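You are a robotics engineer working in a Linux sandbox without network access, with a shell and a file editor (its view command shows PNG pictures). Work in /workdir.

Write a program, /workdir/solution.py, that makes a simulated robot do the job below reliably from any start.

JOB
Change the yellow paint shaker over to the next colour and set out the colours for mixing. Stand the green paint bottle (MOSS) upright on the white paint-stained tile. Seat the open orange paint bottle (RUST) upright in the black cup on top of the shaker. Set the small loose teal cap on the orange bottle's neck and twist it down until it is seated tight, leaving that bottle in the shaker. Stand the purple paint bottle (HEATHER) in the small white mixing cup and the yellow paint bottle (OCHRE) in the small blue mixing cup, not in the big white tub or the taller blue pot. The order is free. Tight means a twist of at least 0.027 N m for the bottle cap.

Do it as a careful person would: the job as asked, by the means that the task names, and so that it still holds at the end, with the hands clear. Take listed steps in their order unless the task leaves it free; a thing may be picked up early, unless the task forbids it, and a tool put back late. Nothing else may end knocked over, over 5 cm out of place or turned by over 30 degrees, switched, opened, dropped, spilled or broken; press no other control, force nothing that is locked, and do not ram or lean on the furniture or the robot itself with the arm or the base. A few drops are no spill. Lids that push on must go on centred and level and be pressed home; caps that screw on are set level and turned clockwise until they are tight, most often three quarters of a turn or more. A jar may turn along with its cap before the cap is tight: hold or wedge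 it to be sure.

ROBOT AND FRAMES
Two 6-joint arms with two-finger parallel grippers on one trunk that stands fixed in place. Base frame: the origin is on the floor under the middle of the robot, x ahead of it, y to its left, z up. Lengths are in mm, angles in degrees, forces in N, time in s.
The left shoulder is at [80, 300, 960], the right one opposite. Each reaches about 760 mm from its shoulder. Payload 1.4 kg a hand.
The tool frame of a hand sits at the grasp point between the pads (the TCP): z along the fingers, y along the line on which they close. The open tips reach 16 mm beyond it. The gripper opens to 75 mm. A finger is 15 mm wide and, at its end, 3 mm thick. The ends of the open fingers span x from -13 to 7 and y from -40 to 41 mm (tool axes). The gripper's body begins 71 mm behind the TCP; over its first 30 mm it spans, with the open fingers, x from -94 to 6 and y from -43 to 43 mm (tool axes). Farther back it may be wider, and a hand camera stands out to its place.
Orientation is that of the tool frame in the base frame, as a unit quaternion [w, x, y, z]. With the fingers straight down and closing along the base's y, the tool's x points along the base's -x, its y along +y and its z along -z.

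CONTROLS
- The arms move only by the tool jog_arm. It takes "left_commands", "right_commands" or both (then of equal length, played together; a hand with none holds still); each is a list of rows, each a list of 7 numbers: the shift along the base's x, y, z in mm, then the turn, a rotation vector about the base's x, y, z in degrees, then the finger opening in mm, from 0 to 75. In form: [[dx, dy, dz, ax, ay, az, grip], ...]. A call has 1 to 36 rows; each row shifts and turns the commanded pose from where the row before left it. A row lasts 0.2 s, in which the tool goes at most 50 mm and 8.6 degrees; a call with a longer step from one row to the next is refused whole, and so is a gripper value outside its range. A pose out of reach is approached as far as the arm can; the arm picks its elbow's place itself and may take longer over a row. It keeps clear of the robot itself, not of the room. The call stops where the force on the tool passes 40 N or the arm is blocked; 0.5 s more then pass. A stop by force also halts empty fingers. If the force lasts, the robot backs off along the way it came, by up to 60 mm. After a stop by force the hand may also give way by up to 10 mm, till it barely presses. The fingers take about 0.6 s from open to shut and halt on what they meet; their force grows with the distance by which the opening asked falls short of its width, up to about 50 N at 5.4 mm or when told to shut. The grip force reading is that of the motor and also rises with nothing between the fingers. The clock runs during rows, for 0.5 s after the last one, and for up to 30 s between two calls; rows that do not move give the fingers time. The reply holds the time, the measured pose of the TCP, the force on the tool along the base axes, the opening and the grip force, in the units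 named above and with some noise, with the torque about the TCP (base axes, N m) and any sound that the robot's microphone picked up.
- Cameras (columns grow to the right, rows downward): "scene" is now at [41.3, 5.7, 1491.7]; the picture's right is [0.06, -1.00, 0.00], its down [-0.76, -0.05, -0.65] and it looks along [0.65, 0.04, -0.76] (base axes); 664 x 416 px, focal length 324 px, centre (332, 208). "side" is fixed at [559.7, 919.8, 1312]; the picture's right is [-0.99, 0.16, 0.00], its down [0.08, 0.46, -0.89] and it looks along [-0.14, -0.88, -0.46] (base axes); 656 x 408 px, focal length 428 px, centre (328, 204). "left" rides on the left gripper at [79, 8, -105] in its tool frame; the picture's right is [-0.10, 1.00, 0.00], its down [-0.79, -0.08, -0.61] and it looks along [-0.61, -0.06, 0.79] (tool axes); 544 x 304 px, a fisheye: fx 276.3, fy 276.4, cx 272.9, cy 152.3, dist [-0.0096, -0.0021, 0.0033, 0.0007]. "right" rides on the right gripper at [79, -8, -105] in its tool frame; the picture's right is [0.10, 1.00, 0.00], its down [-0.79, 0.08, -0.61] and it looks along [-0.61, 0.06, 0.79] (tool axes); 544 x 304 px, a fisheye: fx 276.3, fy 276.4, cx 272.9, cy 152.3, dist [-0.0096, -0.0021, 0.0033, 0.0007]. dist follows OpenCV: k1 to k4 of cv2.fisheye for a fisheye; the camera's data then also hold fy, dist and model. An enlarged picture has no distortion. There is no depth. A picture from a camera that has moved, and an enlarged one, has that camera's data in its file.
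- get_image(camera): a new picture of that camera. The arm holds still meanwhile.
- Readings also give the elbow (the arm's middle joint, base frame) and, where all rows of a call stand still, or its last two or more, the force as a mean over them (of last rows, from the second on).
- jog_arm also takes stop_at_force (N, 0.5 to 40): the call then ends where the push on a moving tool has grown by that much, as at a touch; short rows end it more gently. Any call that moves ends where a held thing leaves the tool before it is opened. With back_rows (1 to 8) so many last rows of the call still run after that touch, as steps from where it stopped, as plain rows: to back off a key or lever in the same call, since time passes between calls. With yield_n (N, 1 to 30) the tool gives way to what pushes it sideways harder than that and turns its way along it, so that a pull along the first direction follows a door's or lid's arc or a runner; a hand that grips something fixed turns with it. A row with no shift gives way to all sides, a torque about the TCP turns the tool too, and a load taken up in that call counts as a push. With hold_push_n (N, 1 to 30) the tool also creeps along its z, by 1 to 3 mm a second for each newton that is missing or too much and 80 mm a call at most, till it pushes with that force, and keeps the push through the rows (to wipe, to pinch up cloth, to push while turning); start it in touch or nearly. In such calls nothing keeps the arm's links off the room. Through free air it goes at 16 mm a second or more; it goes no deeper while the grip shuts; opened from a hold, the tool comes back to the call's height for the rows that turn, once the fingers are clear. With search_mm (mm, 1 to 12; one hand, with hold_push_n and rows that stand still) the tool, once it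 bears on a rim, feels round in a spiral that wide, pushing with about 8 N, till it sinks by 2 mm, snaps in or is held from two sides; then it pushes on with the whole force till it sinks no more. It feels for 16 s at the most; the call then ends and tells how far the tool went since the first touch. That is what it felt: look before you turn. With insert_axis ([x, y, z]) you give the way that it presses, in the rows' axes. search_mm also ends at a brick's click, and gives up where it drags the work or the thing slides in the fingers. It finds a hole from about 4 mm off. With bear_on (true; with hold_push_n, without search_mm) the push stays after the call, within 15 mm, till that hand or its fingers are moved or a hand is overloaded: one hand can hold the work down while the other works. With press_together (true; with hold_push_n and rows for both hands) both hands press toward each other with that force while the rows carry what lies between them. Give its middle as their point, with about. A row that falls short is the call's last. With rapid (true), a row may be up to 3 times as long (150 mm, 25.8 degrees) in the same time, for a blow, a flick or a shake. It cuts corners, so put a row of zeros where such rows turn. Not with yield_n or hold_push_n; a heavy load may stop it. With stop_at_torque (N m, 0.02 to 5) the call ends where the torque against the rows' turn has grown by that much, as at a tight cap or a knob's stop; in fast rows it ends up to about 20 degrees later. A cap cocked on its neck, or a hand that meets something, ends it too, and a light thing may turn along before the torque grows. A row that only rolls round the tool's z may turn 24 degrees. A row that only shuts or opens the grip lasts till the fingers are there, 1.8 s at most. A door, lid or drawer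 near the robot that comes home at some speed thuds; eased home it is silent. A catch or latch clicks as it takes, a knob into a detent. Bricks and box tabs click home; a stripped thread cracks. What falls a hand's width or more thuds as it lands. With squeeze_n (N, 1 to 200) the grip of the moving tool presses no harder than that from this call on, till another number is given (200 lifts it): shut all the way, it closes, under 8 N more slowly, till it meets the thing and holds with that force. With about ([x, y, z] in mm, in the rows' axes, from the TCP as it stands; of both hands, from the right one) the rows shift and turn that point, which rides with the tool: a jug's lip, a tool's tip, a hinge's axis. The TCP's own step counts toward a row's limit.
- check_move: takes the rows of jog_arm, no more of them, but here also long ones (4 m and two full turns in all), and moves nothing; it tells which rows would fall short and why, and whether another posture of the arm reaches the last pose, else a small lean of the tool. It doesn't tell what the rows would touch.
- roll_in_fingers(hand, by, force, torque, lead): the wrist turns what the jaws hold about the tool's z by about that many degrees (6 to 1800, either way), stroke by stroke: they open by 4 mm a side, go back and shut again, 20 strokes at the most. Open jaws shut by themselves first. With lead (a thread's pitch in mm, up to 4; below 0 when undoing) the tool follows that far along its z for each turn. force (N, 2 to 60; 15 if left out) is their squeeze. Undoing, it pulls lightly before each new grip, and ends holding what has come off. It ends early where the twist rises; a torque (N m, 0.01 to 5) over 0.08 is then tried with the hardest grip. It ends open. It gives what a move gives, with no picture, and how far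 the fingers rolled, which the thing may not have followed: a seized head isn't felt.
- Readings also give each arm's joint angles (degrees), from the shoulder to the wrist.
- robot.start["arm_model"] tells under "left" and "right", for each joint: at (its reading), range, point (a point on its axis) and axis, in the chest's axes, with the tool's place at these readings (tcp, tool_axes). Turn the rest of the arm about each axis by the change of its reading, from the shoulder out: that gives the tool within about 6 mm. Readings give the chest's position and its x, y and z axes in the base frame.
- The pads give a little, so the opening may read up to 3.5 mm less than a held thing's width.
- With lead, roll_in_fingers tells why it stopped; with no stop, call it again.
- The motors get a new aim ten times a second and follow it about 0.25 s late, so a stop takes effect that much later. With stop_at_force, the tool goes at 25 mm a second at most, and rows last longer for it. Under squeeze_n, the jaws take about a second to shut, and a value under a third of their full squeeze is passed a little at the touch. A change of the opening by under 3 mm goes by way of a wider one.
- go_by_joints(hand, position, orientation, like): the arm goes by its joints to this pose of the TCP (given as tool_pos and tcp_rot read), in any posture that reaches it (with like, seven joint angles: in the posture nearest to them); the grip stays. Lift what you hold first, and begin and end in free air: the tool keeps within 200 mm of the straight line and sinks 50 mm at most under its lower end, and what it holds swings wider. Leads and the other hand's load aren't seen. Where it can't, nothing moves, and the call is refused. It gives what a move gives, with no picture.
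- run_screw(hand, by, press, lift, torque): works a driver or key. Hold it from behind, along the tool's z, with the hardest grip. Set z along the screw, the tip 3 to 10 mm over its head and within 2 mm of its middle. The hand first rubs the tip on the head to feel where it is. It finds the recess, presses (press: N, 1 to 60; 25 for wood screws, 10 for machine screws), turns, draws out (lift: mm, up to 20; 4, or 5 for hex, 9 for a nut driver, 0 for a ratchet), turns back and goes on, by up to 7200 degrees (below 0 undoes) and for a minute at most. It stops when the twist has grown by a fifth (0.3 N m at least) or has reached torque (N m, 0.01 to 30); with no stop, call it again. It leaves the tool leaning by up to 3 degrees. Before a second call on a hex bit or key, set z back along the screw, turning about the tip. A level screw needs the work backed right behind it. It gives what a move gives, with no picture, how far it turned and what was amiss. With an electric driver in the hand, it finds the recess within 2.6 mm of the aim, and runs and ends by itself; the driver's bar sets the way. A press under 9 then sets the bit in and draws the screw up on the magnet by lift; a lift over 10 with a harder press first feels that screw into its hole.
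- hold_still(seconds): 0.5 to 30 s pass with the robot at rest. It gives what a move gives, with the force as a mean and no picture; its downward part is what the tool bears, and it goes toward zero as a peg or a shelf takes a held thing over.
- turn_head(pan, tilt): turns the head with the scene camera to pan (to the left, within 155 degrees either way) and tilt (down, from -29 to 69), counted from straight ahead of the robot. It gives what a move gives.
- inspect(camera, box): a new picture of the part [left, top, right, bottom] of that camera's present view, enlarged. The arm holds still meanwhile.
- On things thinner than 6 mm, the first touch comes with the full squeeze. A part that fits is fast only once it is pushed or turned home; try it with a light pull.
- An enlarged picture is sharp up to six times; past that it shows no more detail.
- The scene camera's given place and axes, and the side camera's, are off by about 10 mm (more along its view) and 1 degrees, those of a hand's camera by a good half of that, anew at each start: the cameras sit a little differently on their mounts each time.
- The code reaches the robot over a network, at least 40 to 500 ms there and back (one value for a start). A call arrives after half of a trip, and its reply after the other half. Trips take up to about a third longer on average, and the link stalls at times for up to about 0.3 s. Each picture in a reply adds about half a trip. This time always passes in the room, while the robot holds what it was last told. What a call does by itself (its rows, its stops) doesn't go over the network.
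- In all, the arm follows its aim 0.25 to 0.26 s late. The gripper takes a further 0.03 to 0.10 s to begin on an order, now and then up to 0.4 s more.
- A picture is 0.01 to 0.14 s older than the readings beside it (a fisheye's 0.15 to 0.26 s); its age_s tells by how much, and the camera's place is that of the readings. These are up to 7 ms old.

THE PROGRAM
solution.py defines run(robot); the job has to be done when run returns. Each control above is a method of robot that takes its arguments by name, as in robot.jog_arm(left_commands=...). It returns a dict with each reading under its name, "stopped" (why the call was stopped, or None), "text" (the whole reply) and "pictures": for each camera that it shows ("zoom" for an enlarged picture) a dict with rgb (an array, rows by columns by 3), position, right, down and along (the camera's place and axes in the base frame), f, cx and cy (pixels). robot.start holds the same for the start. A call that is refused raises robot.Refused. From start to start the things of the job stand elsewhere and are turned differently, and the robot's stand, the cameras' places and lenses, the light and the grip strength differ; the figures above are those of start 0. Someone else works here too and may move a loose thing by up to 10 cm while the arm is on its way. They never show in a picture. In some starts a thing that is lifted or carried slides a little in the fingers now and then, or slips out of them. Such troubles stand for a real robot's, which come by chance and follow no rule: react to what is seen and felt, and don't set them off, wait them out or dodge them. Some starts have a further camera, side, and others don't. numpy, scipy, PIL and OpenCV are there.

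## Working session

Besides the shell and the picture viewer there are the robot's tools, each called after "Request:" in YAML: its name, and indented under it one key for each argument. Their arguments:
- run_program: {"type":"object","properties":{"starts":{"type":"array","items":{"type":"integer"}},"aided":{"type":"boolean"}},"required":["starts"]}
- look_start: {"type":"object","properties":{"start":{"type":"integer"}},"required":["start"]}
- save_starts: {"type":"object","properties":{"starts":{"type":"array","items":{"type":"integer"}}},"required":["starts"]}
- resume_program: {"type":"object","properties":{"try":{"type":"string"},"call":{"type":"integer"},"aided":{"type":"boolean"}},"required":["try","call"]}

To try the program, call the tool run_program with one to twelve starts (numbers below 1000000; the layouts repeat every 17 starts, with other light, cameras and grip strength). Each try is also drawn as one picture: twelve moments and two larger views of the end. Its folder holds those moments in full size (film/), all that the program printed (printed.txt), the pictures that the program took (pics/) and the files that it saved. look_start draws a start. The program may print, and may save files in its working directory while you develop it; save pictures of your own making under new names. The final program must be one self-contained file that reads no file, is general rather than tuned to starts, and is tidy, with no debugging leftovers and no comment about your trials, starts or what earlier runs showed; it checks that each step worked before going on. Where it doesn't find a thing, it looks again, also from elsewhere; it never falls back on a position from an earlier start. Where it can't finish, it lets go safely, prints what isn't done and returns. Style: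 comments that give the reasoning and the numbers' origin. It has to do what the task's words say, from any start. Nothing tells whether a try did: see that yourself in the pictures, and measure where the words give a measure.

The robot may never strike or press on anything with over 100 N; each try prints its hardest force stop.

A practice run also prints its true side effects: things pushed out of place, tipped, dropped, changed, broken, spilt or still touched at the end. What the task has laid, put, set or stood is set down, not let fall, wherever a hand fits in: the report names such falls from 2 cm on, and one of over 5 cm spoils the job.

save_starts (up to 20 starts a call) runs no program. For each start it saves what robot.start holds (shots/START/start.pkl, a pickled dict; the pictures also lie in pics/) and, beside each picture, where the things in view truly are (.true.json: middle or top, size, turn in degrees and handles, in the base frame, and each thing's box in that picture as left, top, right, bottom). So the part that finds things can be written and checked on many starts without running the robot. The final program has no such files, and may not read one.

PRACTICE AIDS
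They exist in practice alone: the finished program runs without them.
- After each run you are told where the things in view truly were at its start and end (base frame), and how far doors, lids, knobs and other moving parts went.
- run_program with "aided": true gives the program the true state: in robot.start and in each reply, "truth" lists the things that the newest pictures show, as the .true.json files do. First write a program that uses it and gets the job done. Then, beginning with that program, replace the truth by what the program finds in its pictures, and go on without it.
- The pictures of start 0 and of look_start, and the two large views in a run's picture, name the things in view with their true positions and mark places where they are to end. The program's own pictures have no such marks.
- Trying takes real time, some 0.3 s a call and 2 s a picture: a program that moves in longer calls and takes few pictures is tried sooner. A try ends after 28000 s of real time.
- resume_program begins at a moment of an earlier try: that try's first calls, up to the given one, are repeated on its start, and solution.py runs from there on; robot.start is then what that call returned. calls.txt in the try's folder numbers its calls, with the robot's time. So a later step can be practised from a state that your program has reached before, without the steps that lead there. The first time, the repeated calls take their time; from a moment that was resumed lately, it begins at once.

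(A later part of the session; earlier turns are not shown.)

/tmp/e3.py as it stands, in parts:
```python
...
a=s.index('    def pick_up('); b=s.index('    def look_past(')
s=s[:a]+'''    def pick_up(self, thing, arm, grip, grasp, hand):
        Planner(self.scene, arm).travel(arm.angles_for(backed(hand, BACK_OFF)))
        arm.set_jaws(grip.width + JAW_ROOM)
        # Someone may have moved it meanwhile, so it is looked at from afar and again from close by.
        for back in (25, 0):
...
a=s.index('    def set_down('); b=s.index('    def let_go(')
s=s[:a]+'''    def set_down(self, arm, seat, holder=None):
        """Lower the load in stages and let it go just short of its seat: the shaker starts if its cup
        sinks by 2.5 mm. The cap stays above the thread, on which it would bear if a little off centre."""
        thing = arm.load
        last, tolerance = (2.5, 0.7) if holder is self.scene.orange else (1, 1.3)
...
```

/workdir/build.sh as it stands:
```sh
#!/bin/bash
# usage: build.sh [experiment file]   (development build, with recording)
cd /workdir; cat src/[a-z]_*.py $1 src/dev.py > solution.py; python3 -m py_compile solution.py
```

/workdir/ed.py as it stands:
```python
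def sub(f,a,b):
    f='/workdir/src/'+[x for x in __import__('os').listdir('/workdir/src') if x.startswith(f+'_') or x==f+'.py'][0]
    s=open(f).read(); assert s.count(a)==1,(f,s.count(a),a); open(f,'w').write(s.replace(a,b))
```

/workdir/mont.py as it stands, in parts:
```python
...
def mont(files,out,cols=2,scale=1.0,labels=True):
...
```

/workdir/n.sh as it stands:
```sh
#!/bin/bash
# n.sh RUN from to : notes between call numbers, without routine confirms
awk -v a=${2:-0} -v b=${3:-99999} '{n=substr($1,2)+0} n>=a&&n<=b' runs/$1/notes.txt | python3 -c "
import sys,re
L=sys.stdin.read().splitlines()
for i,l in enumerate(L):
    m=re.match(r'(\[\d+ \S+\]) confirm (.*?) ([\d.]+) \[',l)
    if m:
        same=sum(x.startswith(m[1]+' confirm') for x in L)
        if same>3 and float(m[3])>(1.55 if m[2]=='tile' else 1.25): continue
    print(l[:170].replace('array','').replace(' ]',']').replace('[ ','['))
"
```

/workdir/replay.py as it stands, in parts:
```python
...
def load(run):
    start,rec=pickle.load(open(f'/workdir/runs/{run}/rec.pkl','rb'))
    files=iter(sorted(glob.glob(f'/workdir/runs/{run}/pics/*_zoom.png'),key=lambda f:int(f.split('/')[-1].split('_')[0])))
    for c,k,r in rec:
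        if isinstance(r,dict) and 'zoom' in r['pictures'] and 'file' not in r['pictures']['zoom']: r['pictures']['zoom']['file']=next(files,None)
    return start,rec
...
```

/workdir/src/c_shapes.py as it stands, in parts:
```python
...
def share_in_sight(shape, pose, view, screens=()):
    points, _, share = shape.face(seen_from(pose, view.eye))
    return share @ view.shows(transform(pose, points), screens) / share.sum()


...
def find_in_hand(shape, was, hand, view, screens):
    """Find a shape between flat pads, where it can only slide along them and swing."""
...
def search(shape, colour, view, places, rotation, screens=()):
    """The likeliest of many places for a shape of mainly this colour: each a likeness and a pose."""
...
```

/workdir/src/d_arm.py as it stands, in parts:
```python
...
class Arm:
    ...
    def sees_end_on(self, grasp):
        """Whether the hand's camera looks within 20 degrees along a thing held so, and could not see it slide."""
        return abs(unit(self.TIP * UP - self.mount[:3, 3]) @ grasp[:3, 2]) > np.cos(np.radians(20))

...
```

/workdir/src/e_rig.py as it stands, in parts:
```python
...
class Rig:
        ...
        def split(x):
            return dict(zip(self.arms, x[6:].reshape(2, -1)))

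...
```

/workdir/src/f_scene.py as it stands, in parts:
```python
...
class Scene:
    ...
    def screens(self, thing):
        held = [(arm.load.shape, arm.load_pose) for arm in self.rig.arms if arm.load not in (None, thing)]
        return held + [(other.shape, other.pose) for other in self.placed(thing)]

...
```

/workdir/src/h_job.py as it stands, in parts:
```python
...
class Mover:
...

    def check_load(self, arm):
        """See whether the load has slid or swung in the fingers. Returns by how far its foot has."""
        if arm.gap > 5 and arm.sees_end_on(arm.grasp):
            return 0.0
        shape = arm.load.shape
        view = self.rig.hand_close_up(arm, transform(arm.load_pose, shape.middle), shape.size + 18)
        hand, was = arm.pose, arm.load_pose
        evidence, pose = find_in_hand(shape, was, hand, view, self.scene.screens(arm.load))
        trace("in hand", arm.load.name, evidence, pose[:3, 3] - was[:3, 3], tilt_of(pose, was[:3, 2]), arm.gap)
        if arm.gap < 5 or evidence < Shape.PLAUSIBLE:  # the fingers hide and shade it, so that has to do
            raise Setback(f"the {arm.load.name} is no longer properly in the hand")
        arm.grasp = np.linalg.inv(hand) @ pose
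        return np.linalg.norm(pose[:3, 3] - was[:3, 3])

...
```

```bash
cd /workdir && grep -n "CONVINCING\s*=\|PLAUSIBLE" src/c_shapes.py; cat > t_margin.py <<'E'
import glob,re,collections,numpy as np,sys
D=collections.defaultdict(list)
for f in sorted(glob.glob('runs/0*/notes.txt')):
    run=f.split('/')[1]
    if int(run[:3])<int(sys.argv[1]) or int(run[:3]) in (24,25,26): continue
    first=set(); step=False
    for l in open(f):
        if 'STEP' in l: step=True
        m=re.search(r'\] seek (.*?) \[([-\d. ]*)\] (None|\()',l)
        if m and not step:
            v=[float(x) for x in m[2].split()] or [0]
            D['seek '+m[1]].append((max(v),run))
        m=re.search(r'\] (steer by|confirm|in hand) ([a-z ]*?) (-?[\d.]+) \[',l)
        if m: D[m[1]+' '+m[2]].append((float(m[3]),run+':'+l[1:].split()[0]))
        m=re.search(r'\] gripped ([a-z ]*?) \[.*\] ([\d.]+)',l)
        if m: D['gap '+m[1].split()[-1]].append((float(m[2]),run))
for k,v in sorted(D.items()):
    v.sort(); a=np.array([x for x,_ in v]); print(f'{k:24}',len(a),np.percentile(a,[5,50,100]).round(2),' '.join(f'{x}@{r.replace("_start","/")}' for x,r in v[:3]))
E
python3 t_margin.py 19; grep -h "cap gap\|stroke" runs/02[238]*/notes.txt | tail -12 | cut -c1-150
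```

```text
13:    CONVINCING, PLAUSIBLE = 1.05, 0.8
101:    CONVINCING = 1.35  # a corner of the white wall comes to 1.27
confirm blue cup         310 [1.46 1.59 1.7 ] 0.3@019/36:238 1.4@019/32:402 1.4@022/2021:294
confirm cap              300 [1.67 1.75 1.82] 1.61@020/40:113 1.63@020/30:124 1.64@023/9002:145
confirm green bottle     309 [1.38 1.42 1.73] 1.05@019/36:74 1.17@019/38:118 1.18@019/37:125
confirm orange bottle    349 [1.23 1.56 1.72] 1.14@023/9003:82 1.14@023/9007:81 1.15@020/33:84
confirm purple bottle    311 [1.49 1.54 1.79] 0.32@022/3039:233 1.46@019/38:238 1.47@022/5075:106
confirm shaker           309 [1.62 1.71 1.86] 1.54@019/38:191 1.58@019/34:131 1.58@019/34:159
confirm tile             308 [1.97 2.   2.  ] 1.8@023/9001:61 1.84@022/4057:60 1.85@019/37:78
confirm white cup        309 [1.49 1.61 1.75] 0.69@022/1003:93 1.37@022/8129:242 1.39@020/41:262
confirm yellow bottle    309 [1.43 1.47 1.85] 1.27@019/38:303 1.42@020/43:276 1.42@023/9005:227
gap bottle               178 [23.9 24.1 24.4] 16.5@019/33 23.8@019/38 23.8@019/38
gap cap                  42 [16.6 16.9 17.2] 16.4@028/264810 16.6@019/35 16.6@019/39
in hand cap              120 [1.48 1.79 1.91] 1.3@022/2021:129 1.35@020/36:123 1.35@020/43:123
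in hand green bottle     126 [1.44 1.54 1.73] 1.29@019/36:83 1.37@019/38:126 1.41@019/37:132
in hand orange bottle    121 [1.24 1.36 1.76] 1.15@019/39:102 1.15@019/39:105 1.23@028/20001:99
in hand purple bottle    127 [1.39 1.53 1.63] 1.33@022/7111:242 1.35@022/3039:245 1.37@028/645502:273
in hand yellow bottle    126 [1.33 1.48 1.71] 0.84@022/5075:274 0.86@028/20001:303 0.87@023/9002:276
seek blue cup            40 [1.52 1.6  1.68] 1.49@019/32 1.49@022/5075 1.52@019/38
seek cap                 40 [1.73 1.77 1.82] 1.73@020/40 1.73@022/8129 1.73@028/772069
seek green bottle        40 [1.61 1.62 1.65] 1.6@028/20001 1.61@019/33 1.61@019/37
seek orange bottle       40 [1.37 1.44 1.52] 1.35@019/34 1.37@019/36 1.37@022/1003
seek purple bottle       40 [1.49 1.52 1.56] 1.48@020/41 1.49@019/32 1.49@022/8129
seek shaker              40 [1.52 1.61 1.68] 1.41@022/4057 1.42@023/9007 1.52@019/34
seek tile                40 [2. 2. 2.] 2.0@019/32 2.0@019/33 2.0@019/34
seek white cup           40 [1.54 1.63 1.7 ] 1.5@022/4057 1.53@023/9007 1.54@019/36
seek yellow bottle       40 [1.42 1.46 1.56] 1.39@023/9005 1.42@022/5075 1.42@022/8129
steer by blue cup        81 [1.12 1.39 1.6 ] 1.01@020/43:301 1.02@019/34:290 1.02@020/43:303
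steer by cap             84 [1.46 1.67 1.83] 1.4@022/2021:125 1.41@019/36:145 1.43@020/36:119
steer by green bottle    92 [1.42 1.56 1.78] 1.26@019/36:77 1.31@019/38:119 1.31@019/38:121
steer by orange bottle   290 [1.29 1.51 1.87] 0.0@028/772069:152 0.0@028/772069:154 0.87@023/9007:146
steer by purple bottle   92 [1.5  1.6  1.82] 1.41@019/38:241 1.42@022/1003:292 1.48@020/40:225
steer by shaker          80 [1.63 1.7  1.86] 1.53@019/35:136 1.61@020/41:107 1.61@020/42:102
steer by tile            78 [1.83 1.93 2.  ] 1.76@023/9007:62 1.8@019/33:322 1.81@020/40:65
steer by white cup       80 [1.39 1.53 1.68] 1.32@020/43:265 1.32@022/5075:244 1.34@022/5075:252
steer by yellow bottle   90 [1.39 1.56 1.8 ] 1.31@019/38:304 1.32@019/38:306 1.33@022/2021:264
[221 430s] stroke 359.24 1 16.40 23.90 [-0.02 1.81 -0.19]
[230 442s] stroke 360.05 2 15.80 23.90 [1.19 1.05 0.08]
[234 447s] cap gap [-0.09 -0. -0.09] 0.71 0.88 1.08
[170 346s] stroke 54.59 0 15.70 24.00 [ 0.11 -0.17 1.47]
[177 365s] stroke 109.09 0 16.00 24.00 [-0.3 0.72 1.68]
[182 380s] stroke 164.22 0 16.60 24.00 [-0.49 0.65 1.11]
[187 397s] stroke 219.08 0 16.60 24.00 [-0.84 0.24 0.84]
[191 413s] stroke 274.17 0 16.00 24.00 [-0.76 0.24 1.18]
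[195 428s] stroke 329.59 0 16.30 24.00 [-0.83 0.85 0.27]
[200 442s] stroke 361.45 1 16.60 24.00 [-0.49 1.31 -0.46]
[207 454s] stroke 362.59 2 15.70 24.00 [-0.05 2.49 -0.7 ]
[211 459s] cap gap [-0.15 0.01 -0.06] 0.73 0.89 1.66
```

```bash
cd /workdir && ./n.sh 028_start20001 288 322 | grep -v "confirm\|reg " | cut -c1-150; echo; ./n.sh 028_start772069 148 166 | cut -c1-150; python3 - <<'E'
import replay,cv2,mont
ims=[]
for run,calls in (('028_start20001',[303]),('022_start5075',[274]),('023_start9002',[276]),('028_start772069',[152,154]),('019_start36',[74])):
    st,rec=replay.load(run)
    for i in calls:
        c,k,r=rec[i-1]
        im=cv2.imread(r['pictures']['zoom']['file']); s=min(416/im.shape[0],500/im.shape[1]); im=cv2.resize(im,None,fx=s,fy=s); ims.append((255*(im/255)**0.75).astype('uint8'))
mont.mont(ims,'v/a.png',3,0.9)
E
```

```text
[293 618s] STEP stand the yellow bottle in the blue cup
[293 618s] plan yellow bottle 3.94 ('right', (37, 6.5, 25, 15, 0, 0), 38, 80)
[293 618s] travel right 0 0
[296 632s] TRUTH cap[469,-271,867]t0y-89
[297 632s] steer by yellow bottle 1.55 [-0.16 0.11 0.15] 1.11 0.48
[299 637s] steer by yellow bottle 1.40 [-0.01 -0.03 -0.07] 2.85 0.25
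[302 645s] gripped yellow bottle [1.44 -0.09 0.42] 24.10
[303 645s] TRUTH bottle[480,-210,835]t0y-90
[303 645s] in hand yellow bottle 0.86 [0.01 -0.02 0.2] 0.33 24.10
[304 649s] carry [[486, -208, 22], [499, -189, 23], [512, -169, 23], [525, -148, 33], [539, -126, 33], [553, -104, 43], [568, -81, 63], [583, -58, 62]
[306 654s] TRUTH bottle[586,-46,894]t1y-140 cap[586,-46,923]t1y-140
[307 654s] steer by blue cup 1.28 [0.26 -0.3 0.04] 1.47 0.94
[308 654s] in hand yellow bottle 1.63 [0.13 -0.26 0.18] 1.06 24.10
[310 660s] come to 60 [-2.08 -1.16 56.17]
[311 663s] come to 18 [-0.24 0.08 19.48]
[312 663s] TRUTH bottle[584,-45,855]t0y-140 cap[584,-46,884]t0y-140
[312 663s] in hand yellow bottle 1.51 [-0.24 0.08 -1.42] 0.48 23.80
[313 663s] steer by blue cup 1.14 [0.2 -0.42 -0.12] 0.81 0.70
[316 670s] come to 10 [0.07 -0.54 8.7]
[321 679s] come to 7 [0.52 0.41 6.3]

[148 289s] STEP twist the cap tight
[148 289s] twist plan (np.float64(1.4742299838378374), 100, -35, -90)
[148 289s] travel right 0 4
[152 304s] TRUTH cap[520,150,931]t0y-100
[152 304s] reg right [-0.29 -0.59 -0.18]
[152 304s] steer by orange bottle 0.00 [0. 0. 0.] 0.00 0.00
[153 304s] confirm orange bottle 1.68 [-0.05 -0.05 0.] 0.00 1.00 col 1.00
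[154 304s] reg right [-0.02 0.08 -0.13]
[154 304s] steer by orange bottle 0.00 [0. 0. 0.] 0.00 0.00
[156 309s] steer by orange bottle 1.48 [0.04 -0.06 0.18] 1.51 0.42
[161 319s] travel left 0 0
[164 326s] TRUTH bottle[519,150,900]t0y124 cap[519,150,931]t0y-100
[164 326s] reg left [0.48 0.17 0.92]
[164 326s] steer by orange bottle 1.78 [-0.49 -0.36 -0.45] -1.68 0.79
[166 329s] reg left [-0.68 0.5 -0.13]
[166 329s] steer by orange bottle 1.68 [-0.32 -0.34 -0.17] -1.81 0.77
```

View /workdir/v/a.png

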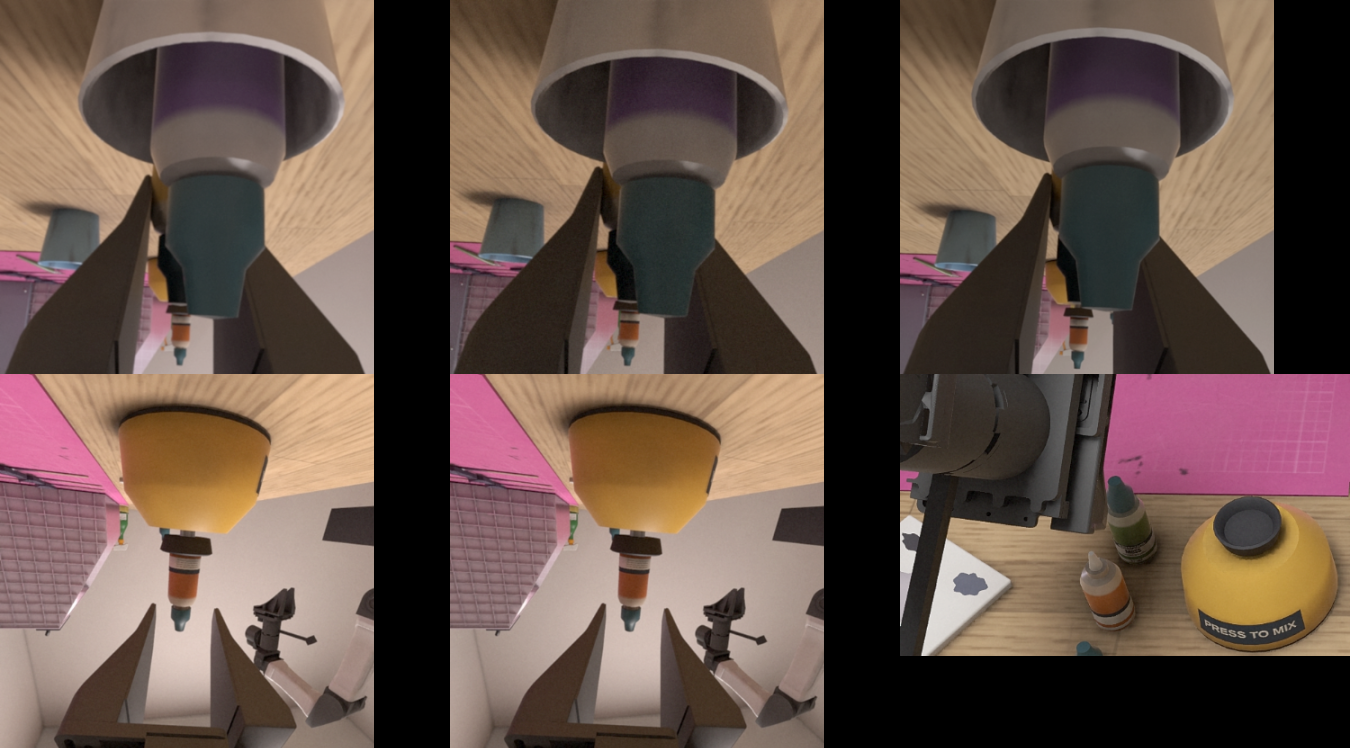

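```bash
cd /workdir && cat src/c_shapes.py; grep -n "class Solid" -A36 src/a_geometry.py
```

```text
# ---------------------------------------------------------------- shapes

class Shape:
    """A thing turned on a lathe: nodes of (height, radius, colour up to the next node).

    The nodes run from the middle of the foot, up the outside, to the axis again.
    """

    # Likeness plus agreement (see below): the true things come to 1.3 or more in good light,
    # the best look-alikes on the bench to 0.95, and bare wood to about 0.5.
    CONVINCING, PLAUSIBLE = 1.05, 0.8

    def __init__(self, *nodes, hollow=False):
        self.nodes, self.hollow = nodes, hollow
        self.z, self.r = np.array([node[:2] for node in nodes], float).T
        self.colours = np.array([COLOUR_NAMES.index(node[2]) for node in nodes[:-1]])
        self.normals = unit(np.c_[np.diff(self.z), -np.diff(self.r)])  # (outward, up)
        self.lengths = np.hypot(np.diff(self.z), np.diff(self.r))
        self.height, self.radius = self.z.max(), self.r.max()
        self.middle, self.size = UP * self.height / 2, np.hypot(self.height / 2, self.radius)
        self.skin, self.cloud = self.sample(self.radius / 4), self.sample(4.0)[0]

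    def raised(self, by):
        return [(z + by, *rest) for z, *rest in self.nodes[1:]]

    def spots(self, k, along, angles):
        """Points on the k-th band, at a fraction along it and an angle round the axis."""
        along, angles = np.broadcast_arrays(along, angles)
        z, r = (v[k] + along.ravel() * (v[k + 1] - v[k]) for v in (self.z, self.r))
        return np.c_[r * np.cos(angles.ravel()), r * np.sin(angles.ravel()), z]

    def sample(self, step):
        """Evenly spread points of the surface, with their normals and colours."""
        points, bands = [], []
        for k, length in enumerate(self.lengths):
            for along in evenly(length / step):
                radius = self.r[k] + along * (self.r[k + 1] - self.r[k])
                points.append(self.spots(k, along, 2 * np.pi * evenly(2 * np.pi * radius / step)))
                bands += [k] * len(points[-1])
        points, normals = np.vstack(points), self.normals[bands]
        return points, np.c_[unit(points[:, :2]) * normals[:, :1], normals[:, 1]], self.colours[bands]

    def hides(self, points, eye):
        """Whether the shape stands between each point and the eye."""
        sight = unit(eye - points)
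        start = np.maximum(1.0, ((self.middle - points) * sight).sum(1, keepdims=True) - self.size)
        steps = start + np.arange(0, 2 * self.size, 0.5)
        probes = points[:, None] + sight[:, None] * steps[..., None]
        top = self.z.argmax() + 1
        depth = np.interp(probes[..., 2], self.z[1:top], self.r[1:top], -1, -1) - np.hypot(*probes.T[:2]).T
        return ((depth > 0.1) & (depth < (1.2 if self.hollow else np.inf))).any(1)

    def face(self, eye):
        """The skin's points that an eye sees, their colours and their shares of the sight."""
        points, normals, colours = self.skin
        share = (normals * unit(eye - points)).sum(1)
        seen = share > 0.3
        seen[seen] = ~self.hides(points[seen], eye)
        return points[seen], colours[seen], share[seen]

    def edges(self, eye):
        """The outline and the borders between colours that an eye sees.

        Returns points, directions along the edge, and the colours to the edge's
        left and right as the eye sees it (-1 for whatever lies behind).
        """
        heading, distance = np.arctan2(eye[1], eye[0]), np.hypot(*eye[:2])
        outward, up = self.normals.T
        # A band faces the eye within this angle of the heading, or beyond it on a cup's inside.
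        cosine = (self.r[:-1] - up * (eye[2] - self.z[:-1]) / (outward + 1e-9)) / distance
        limit, step, found = np.arccos(np.clip(cosine, -1, 1)), np.sqrt(self.radius) / 3, []

        def faces(k, angles):
            return (np.abs(angles) < limit[k]) == (outward[k] >= 0)

        for k, length in enumerate(self.lengths):
            for side in (-1, 1) if abs(cosine[k]) < 1 and outward[k] > 0 else ():
                along = evenly(length / step)
                points, onward = (self.spots(k, along + d, heading + side * limit[k]) for d in (0, side))
                found.append((points, unit(onward - points), [self.colours[k], -1]))
            if k > 0:
                angles = 2 * np.pi * (evenly(2 * np.pi * self.r[k] / step) - 0.5)
                sides = np.where([faces(k, angles), faces(k - 1, angles)], self.colours[[k, k - 1], None], -1).T
                border = sides[:, 0] != sides[:, 1]
                points, sides = self.spots(k, 0, heading + angles[border]), sides[border]
                found.append((points, np.cross(UP, points) / self.r[k], sides))
        points, directions = (np.vstack([part[i] for part in found]) for i in (0, 1))
        sides = np.vstack([np.broadcast_to(part[2], (len(part[0]), 2)) for part in found])
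        seen = ~self.hides(points, eye)
        return points[seen], directions[seen], sides[seen]


class Tile:
    """The square tile; it answers the same questions as a Shape."""

    height, radius, size, hollow = 6.5, 49.3, 71.0, False
    middle, cloud = UP * height / 2, around(50, 5) + height * UP
    colours = [COLOUR_NAMES.index("white")]
    CONVINCING = 1.35  # a corner of the white wall comes to 1.27

    def hides(self, points, eye):
        return np.zeros(len(points), bool)

    def face(self, eye):
        points = self.cloud[np.abs(self.cloud[:, :2]).max(1) == 45]  # the stains lie farther in
        return points, np.repeat(self.colours, len(points)), np.ones(len(points))

    def edges(self, eye):
        """The top's rim. On the near sides it borders on the tile's own flank, so no colour marks it."""
        found = []
        for outward, along in product(np.array([[1, 0, 0], [0, 1, 0], [-1, 0, 0], [0, -1, 0]]), range(-45, 46, 5)):
            direction = np.cross(UP, outward)
            found.append((self.radius * outward + self.height * UP + along * direction, direction,
                          [self.colours[0] if eye @ outward < self.radius else -1, -1]))
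        return tuple(map(np.array, zip(*found)))


def evenly(count):
    """The middles of about `count` equal parts of 0..1."""
    count = max(1, round(count))
    return (np.arange(count) + 0.5) / count


# The profiles are measured in side-on pictures from a calibrated hand camera.
CAP = Shape((0, 0, "teal"), (0, 8.6, "teal"), (9.6, 8.65, "teal"), (13.5, 5.5, "teal"), (21.9, 4.15, "teal"),
            (21.9, 0))
CAP_SEAT = 51.0  # the height of a tight cap's rim over the bottle's foot
THREAD_PITCH = 2.0  # a loose cap stands that much higher, and is tight after one turn
SHAKER = Shape((2.8, 0, "yellow"), (2.8, 49.9, "yellow"), (34.5, 47.1, "yellow"), (56, 30.2, "yellow"),
               (56, 8, "black"), (60, 8, "black"), (60, 17.7, "black"), (71.3, 20.8, "black"),
               (73.2, 18.8, "black"), (73.2, 0))
SHAKER_FLOOR, CUP_FLOOR = 66.0, 3.0  # by how much a bottle stands higher in them than on the bench


def bottle_shape(colour, capped):
    body = [(0, 0, colour), (0, 11, colour), (1.5, 12.2, colour), (3.5, 12.5, "white"), (6.5, 12.6, colour),
            (10, 12.7, "white"), (18.2, 12.7, "black"), (21.3, 12.4, colour), (41.3, 12.3, "white"),
            (45, 12.15, "white"), (48.7, 10.3, "white")]
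    nozzle = [(50.5, 6.5, "white"), (55.3, 6.6, "white"), (55.3, 3.9, "white"), (68.6, 1.5, "white"), (68.6, 0)]
    return Shape(*body, *(CAP.raised(CAP_SEAT) if capped else nozzle))


def cup_shape(colour):
    return Shape((0, 0, colour), (0, 18.4, colour), (42.3, 23.8, colour), (42.3, 22.7, colour),
                 (CUP_FLOOR, 17.4, colour), (CUP_FLOOR, 0), hollow=True)


def height_of(shape, pose):
    """Of a shape's lowest point, over the bench."""
    return transform(pose, shape.cloud)[:, 2].min() - BENCH


def resting(shape, heading, tilt):
    """The pose of a shape that leans by `tilt` toward `heading` and rests on the level of the origin."""
    rotation = turn([0, 0, heading]) @ turn([0, tilt, 0])
    return make_pose(-UP * min(0, (shape.cloud @ rotation[2]).min()), rotation)


class Solid:
    """A convex part of the robot."""

    def __init__(self, corners):
        corners = np.array(corners, float)
        self.middle = corners.mean(0)
        self.size = np.linalg.norm(corners - self.middle, axis=1).max()
        self.planes = np.unique(ConvexHull(corners).equations.round(5), axis=0)
        on = np.abs(self.heights(corners)) < 0.01
        self.rim = np.vstack([np.linspace(corners[a], corners[b], 2 + int(np.linalg.norm(corners[a] - corners[b]) / 8))
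                              for a, b in combinations(range(len(corners)), 2) if (on[a] & on[b]).sum() >= 2])

    @classmethod
    def box(cls, *spans):
        return cls(list(product(*spans)))

    def heights(self, points):
        return points @ self.planes[:, :3].T + self.planes[:, 3]

    def distances(self, points):
        """Never more than the true distances; below zero inside."""
        return self.heights(points).max(-1)

    def hides(self, points, eye):
        """Whether the line from each point to the eye is, somewhere, behind all the faces."""
        near, far = self.heights(points), self.heights(eye)
        crossing = near / (near - far + 1e-9)
        enters = np.where(near >= far, crossing, 0).max(-1, initial=0.01)
        return (enters < np.where(near < far, crossing, 1).min(-1, initial=0.9)) & (far.max() > 20)


# ---------------------------------------------------------------- finding shapes in pictures

def edge_probes(shape, pose, view, screens=()):
    """The edges that the view should show: points, pixels, pixels a mm to their right, colours."""
    points, directions, sides = shape.edges(seen_from(pose, view.eye))
    seen = view.shows(transform(pose, points), screens)
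    placed = transform(pose, points[seen])
    pixels = view.project(placed)
    along = unit(view.project(transform(pose, (points + 0.1 * directions)[seen])) - pixels)
    scale = view.f / seen_from(view.pose, placed)[:, 2:]
    return points[seen], pixels, along[:, ::-1] * [-1, 1] * scale, sides[seen]


def share_in_sight(shape, pose, view, screens=()):
    points, _, share = shape.face(seen_from(pose, view.eye))
    return share @ view.shows(transform(pose, points), screens) / share.sum()


def colour_share(shape, colour, pose, view, screens):
    """Of the surface in sight that should have this colour, the share that has it."""
    points, colours, _ = shape.face(seen_from(pose, view.eye))
    points = transform(pose, points)
    points = points[(colours == COLOUR_NAMES.index(colour)) & view.shows(points, screens)]
    return (view.colours_at(view.project(points)) == COLOUR_NAMES.index(colour)).sum() / max(len(points), 1)


def likeness(shape, pose, view, shifts=np.zeros((1, 3)), screens=()):
    """For each shift of the pose, up to 1: the shape's colours are there, but not 3 mm beyond its outline."""
    points, colours, share = shape.face(seen_from(pose, view.eye))
    points = transform(pose, points)
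    share = share * view.shows(points, screens) / share.sum()
    rim, _, right, sides = edge_probes(shape, pose, view, screens)
    outline = (sides < 0).sum(1) == 1
    if share.sum() < 0.15 or outline.sum() < 8:  # too little of it is in sight to tell
        return np.zeros(len(shifts))
    inside = (view.colours_at(view.project(points + shifts[:, None])) == colours) @ share / share.sum()
    beyond = view.project(transform(pose, rim) + shifts[:, None]) + right * np.where(sides[:, 1:] < 0, 3, -3)
    return inside - 0.7 * (view.colours_at(beyond) == sides.max(1))[:, outline].mean(1)


def find_edges(shape, pose, view, reach, screens=(), by_colour=True):
    """Seek each edge up to `reach` mm to its sides.

    Returns what edge_probes does, but for the colours: how far to the right the edge was found, or NaN.
    """
    points, pixels, right, sides = edge_probes(shape, pose, view, screens)
    if len(points) == 0:
        return points, pixels, right, np.zeros(0)
    step = np.clip(0.4 / np.linalg.norm(right, axis=1).mean(), 0.05, 0.3)
    aside = round(2.5 / step)  # gloss discolours the last millimetre or two before an outline
    across = np.arange(-round(reach / step) - aside, round(reach / step) + aside + 1) * step
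    lines = (pixels[:, None] + right[:, None] * across[:, None]).astype(np.float32)
    rgb = np.exp(cv2.remap(view.tones, lines, None, cv2.INTER_LINEAR))
    strength = np.linalg.norm(gaussian_filter1d(rgb, 2, axis=1, order=1), axis=2)
    strength *= (strength >= np.roll(strength, 1, 1)) & (strength >= np.roll(strength, -1, 1))
    strength, colours = strength[:, aside:-aside], view.colours_at(lines)
    for side, sign in ((sides[:, :1], 1), (sides[:, 1:], -1)) if by_colour else ():
        count = np.cumsum(colours == side, axis=1)  # each colour must be on its own side
        excess = sign * (2 * count[:, aside:-aside] - count[:, :-2 * aside] - count[:, 2 * aside:]) / aside
        strength *= np.where(side < 0, sides.max(1, keepdims=True) >= 0, np.clip(4 * excess - 0.6, 0, 1))
    return points, pixels, right, np.where(strength.max(1) > 0.8, across[aside + strength.argmax(1)], np.nan)


def agreement(shape, pose, view, screens=()):
    """The share of the shape's edges that the view shows within 0.65 mm; by chance under a third."""
    *_, misses = find_edges(shape, pose, view, 2.0, screens, False)
    return (np.abs(misses) < 0.65).sum() / max(len(misses), 20)


def fit_shape(shape, pose, view, spread, screens, reaches=(5, 3, 1.5, 1), frame=None):
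    """Move a pose until the shape's edges lie on those in the view. Returns the evidence for it, and the pose.

    `spread` tells how far it may be off, as shifts and turns in the axes of `frame`. From afar
    the colours tell the edges apart; within 1 mm any edge will do, also one in deep shade.
    """
    frame = make_pose(transform(pose, shape.middle)) if frame is None else frame
    free = np.flatnonzero(spread)
    local = np.linalg.inv(frame) @ pose

    def moved(x):
        return frame @ nudge(x @ np.eye(6)[free]) @ local

    def residuals(x):
        misses = ((view.project(transform(moved(x), points)) - pixels) * right).sum(1) / (right ** 2).sum(1) - found
        return misses[np.isfinite(misses)] / 0.2  # mm by which an edge and the profiles are uncertain

    for reach in reaches:
        points, pixels, right, found = find_edges(shape, pose, view, reach, screens, reach > 1)
        if np.isfinite(found).sum() < 10:
            break
        pose = moved(solve(residuals, np.array(spread, float)[free], 6, 1.5 * reach)[0])
    return likeness(shape, pose, view, screens=screens)[0] + agreement(shape, pose, view, screens), pose


def find_in_hand(shape, was, hand, view, screens):
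    """Find a shape between flat pads, where it can only slide along them and swing."""
    fits = [fit_shape(shape, was, view, [0.5] * 6, screens, (1, 1), hand)]
    if fits[0][0] < 1.45:  # short of a plainly good fit, try all slides along a pad and all swings
        slides = np.vstack([grid(np.arange(-16, 17, 2), [0], np.arange(-16, 17, 2)) @ hand[:3, :3].T,
                            np.outer(np.arange(18, shape.height / 2, 2), -was[:3, 2])])  # or down to a bottle's cap
        guesses = []
        for swing in range(-60, 61, 10):
            pose = turned_about(was, transform(hand, [0, 0, 8]), swing * hand[:3, 1])
            scores = likeness(shape, pose, view, slides, screens)
            guesses.append((scores.max() - 0.002 * abs(swing), shifted(pose, slides[scores.argmax()])))
        fits += [fit_shape(shape, guess, view, [3, 0.5, 3, 1, 4, 1], screens, frame=hand)
                 for _, guess in [(0, was), *sorted(guesses, key=first)[-4:]]]
    # Leaning toward a camera and away from it look alike, so a change has to be clearly better.
    return max(fits, key=lambda fit: fit[0] - 0.005 * tilt_of(fit[1], was[:3, 2])
               - 0.03 * min(4, np.linalg.norm((fit[1] - was)[:3, 3])))


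def search(shape, colour, view, places, rotation, screens=()):
    """The likeliest of many places for a shape of mainly this colour: each a likeness and a pose."""
    spine = np.linspace(0, shape.height, 6)[:, None] * rotation[:, 2]
    pixels = view.project(places[:, None] + spine)
    places = places[(view.contains(pixels) & (view.colours_at(pixels) == COLOUR_NAMES.index(colour))).any(1)]
    # Within a hand's width a shape looks much the same, so its outline is worked out once.
    plots = (places - places.min(0, initial=np.inf)) // max(80, 3 * shape.radius) @ [1, 100, 0]
    for plot in np.unique(plots):
        near = places[plots == plot]
        scores = likeness(shape, make_pose(near.mean(0), rotation), view, near - near.mean(0), screens)
        yield scores.max(), make_pose(near[scores.argmax()], rotation)
```

```bash
cd /workdir && python3 - <<'E'
from ed import sub
sub('c','''        steps = start + np.arange(0, 2 * self.size, 0.5)
''','''        steps = np.minimum(start + np.arange(0, 2 * self.size, 0.5), np.linalg.norm(eye - points, axis=1)[:, None])
''')
s=open('src/h_job.py').read()
a=s.index('    def check_load'); print(s[a:a+1200])
sub('h','''        if arm.gap > 5 and arm.sees_end_on(arm.grasp):
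            return 0.0
        shape = arm.load.shape
''','''        shape, screens = arm.load.shape, self.scene.screens(arm.load)
''')
sub('h','''        evidence, pose = find_in_hand(shape, was, hand, view, self.scene.screens(arm.load))
''','''        if arm.gap >= 5 and (arm.sees_end_on(arm.grasp) or share_in_sight(shape, was, view, screens) < 0.2):
            return 0.0  # the jaws hold something, and this picture can tell no more
        evidence, pose = find_in_hand(shape, was, hand, view, screens)
''')
E
./build.sh; python3 -c "
import random
random.seed(5)
used=[20001, 20003, 137251, 264810, 391377, 518946, 645502, 772069]
print(sorted(u%17 for u in used))
for rep in range(3):
    print([random.randrange(2000,58000)*17+k for k in range(17)])"
```

```text
    def check_load(self, arm):
        """See whether the load has slid or swung in the fingers. Returns by how far its foot has."""
        if arm.gap > 5 and arm.sees_end_on(arm.grasp):
            return 0.0
        shape = arm.load.shape
        view = self.rig.hand_close_up(arm, transform(arm.load_pose, shape.middle), shape.size + 18)
        hand, was = arm.pose, arm.load_pose
        evidence, pose = find_in_hand(shape, was, hand, view, self.scene.screens(arm.load))
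        trace("in hand", arm.load.name, evidence, pose[:3, 3] - was[:3, 3], tilt_of(pose, was[:3, 2]), arm.gap)
        if arm.gap < 5 or evidence < Shape.PLAUSIBLE:  # the fingers hide and shade it, so that has to do
            raise Setback(f"the {arm.load.name} is no longer properly in the hand")
        arm.grasp = np.linalg.inv(hand) @ pose
        return np.linalg.norm(pose[:3, 3] - was[:3, 3])

    def carry_over(self, arm, seat):
        """Lift the load straight out of whatever is round it, and bring it over a seat."""
        planner, shape = Planner(self.scene, arm), arm.load.shape
        _, hand = planner.best_stand(seat, arm.grasp, arm.gap + JAW_SLIT)
        if hand is None:
            raise Setb
[1, 3, 4, 9, 10, 11, 12, 14]
[727974, 318581, 860423, 433435, 919925, 803238, 971539, 858320, 760435, 624521, 66310, 970252, 552767, 898514, 311471, 757042, 91782]
[208743, 160124, 448207, 556583, 308707, 458206, 639801, 147601, 673429, 311789, 48613, 848617, 275463, 488729, 345386, 236859, 887110]
[467874, 211804, 882863, 922100, 114142, 188603, 722438, 721912, 529592, 175160, 181332, 35983, 39928, 267355, 895880, 274072, 218789]
```

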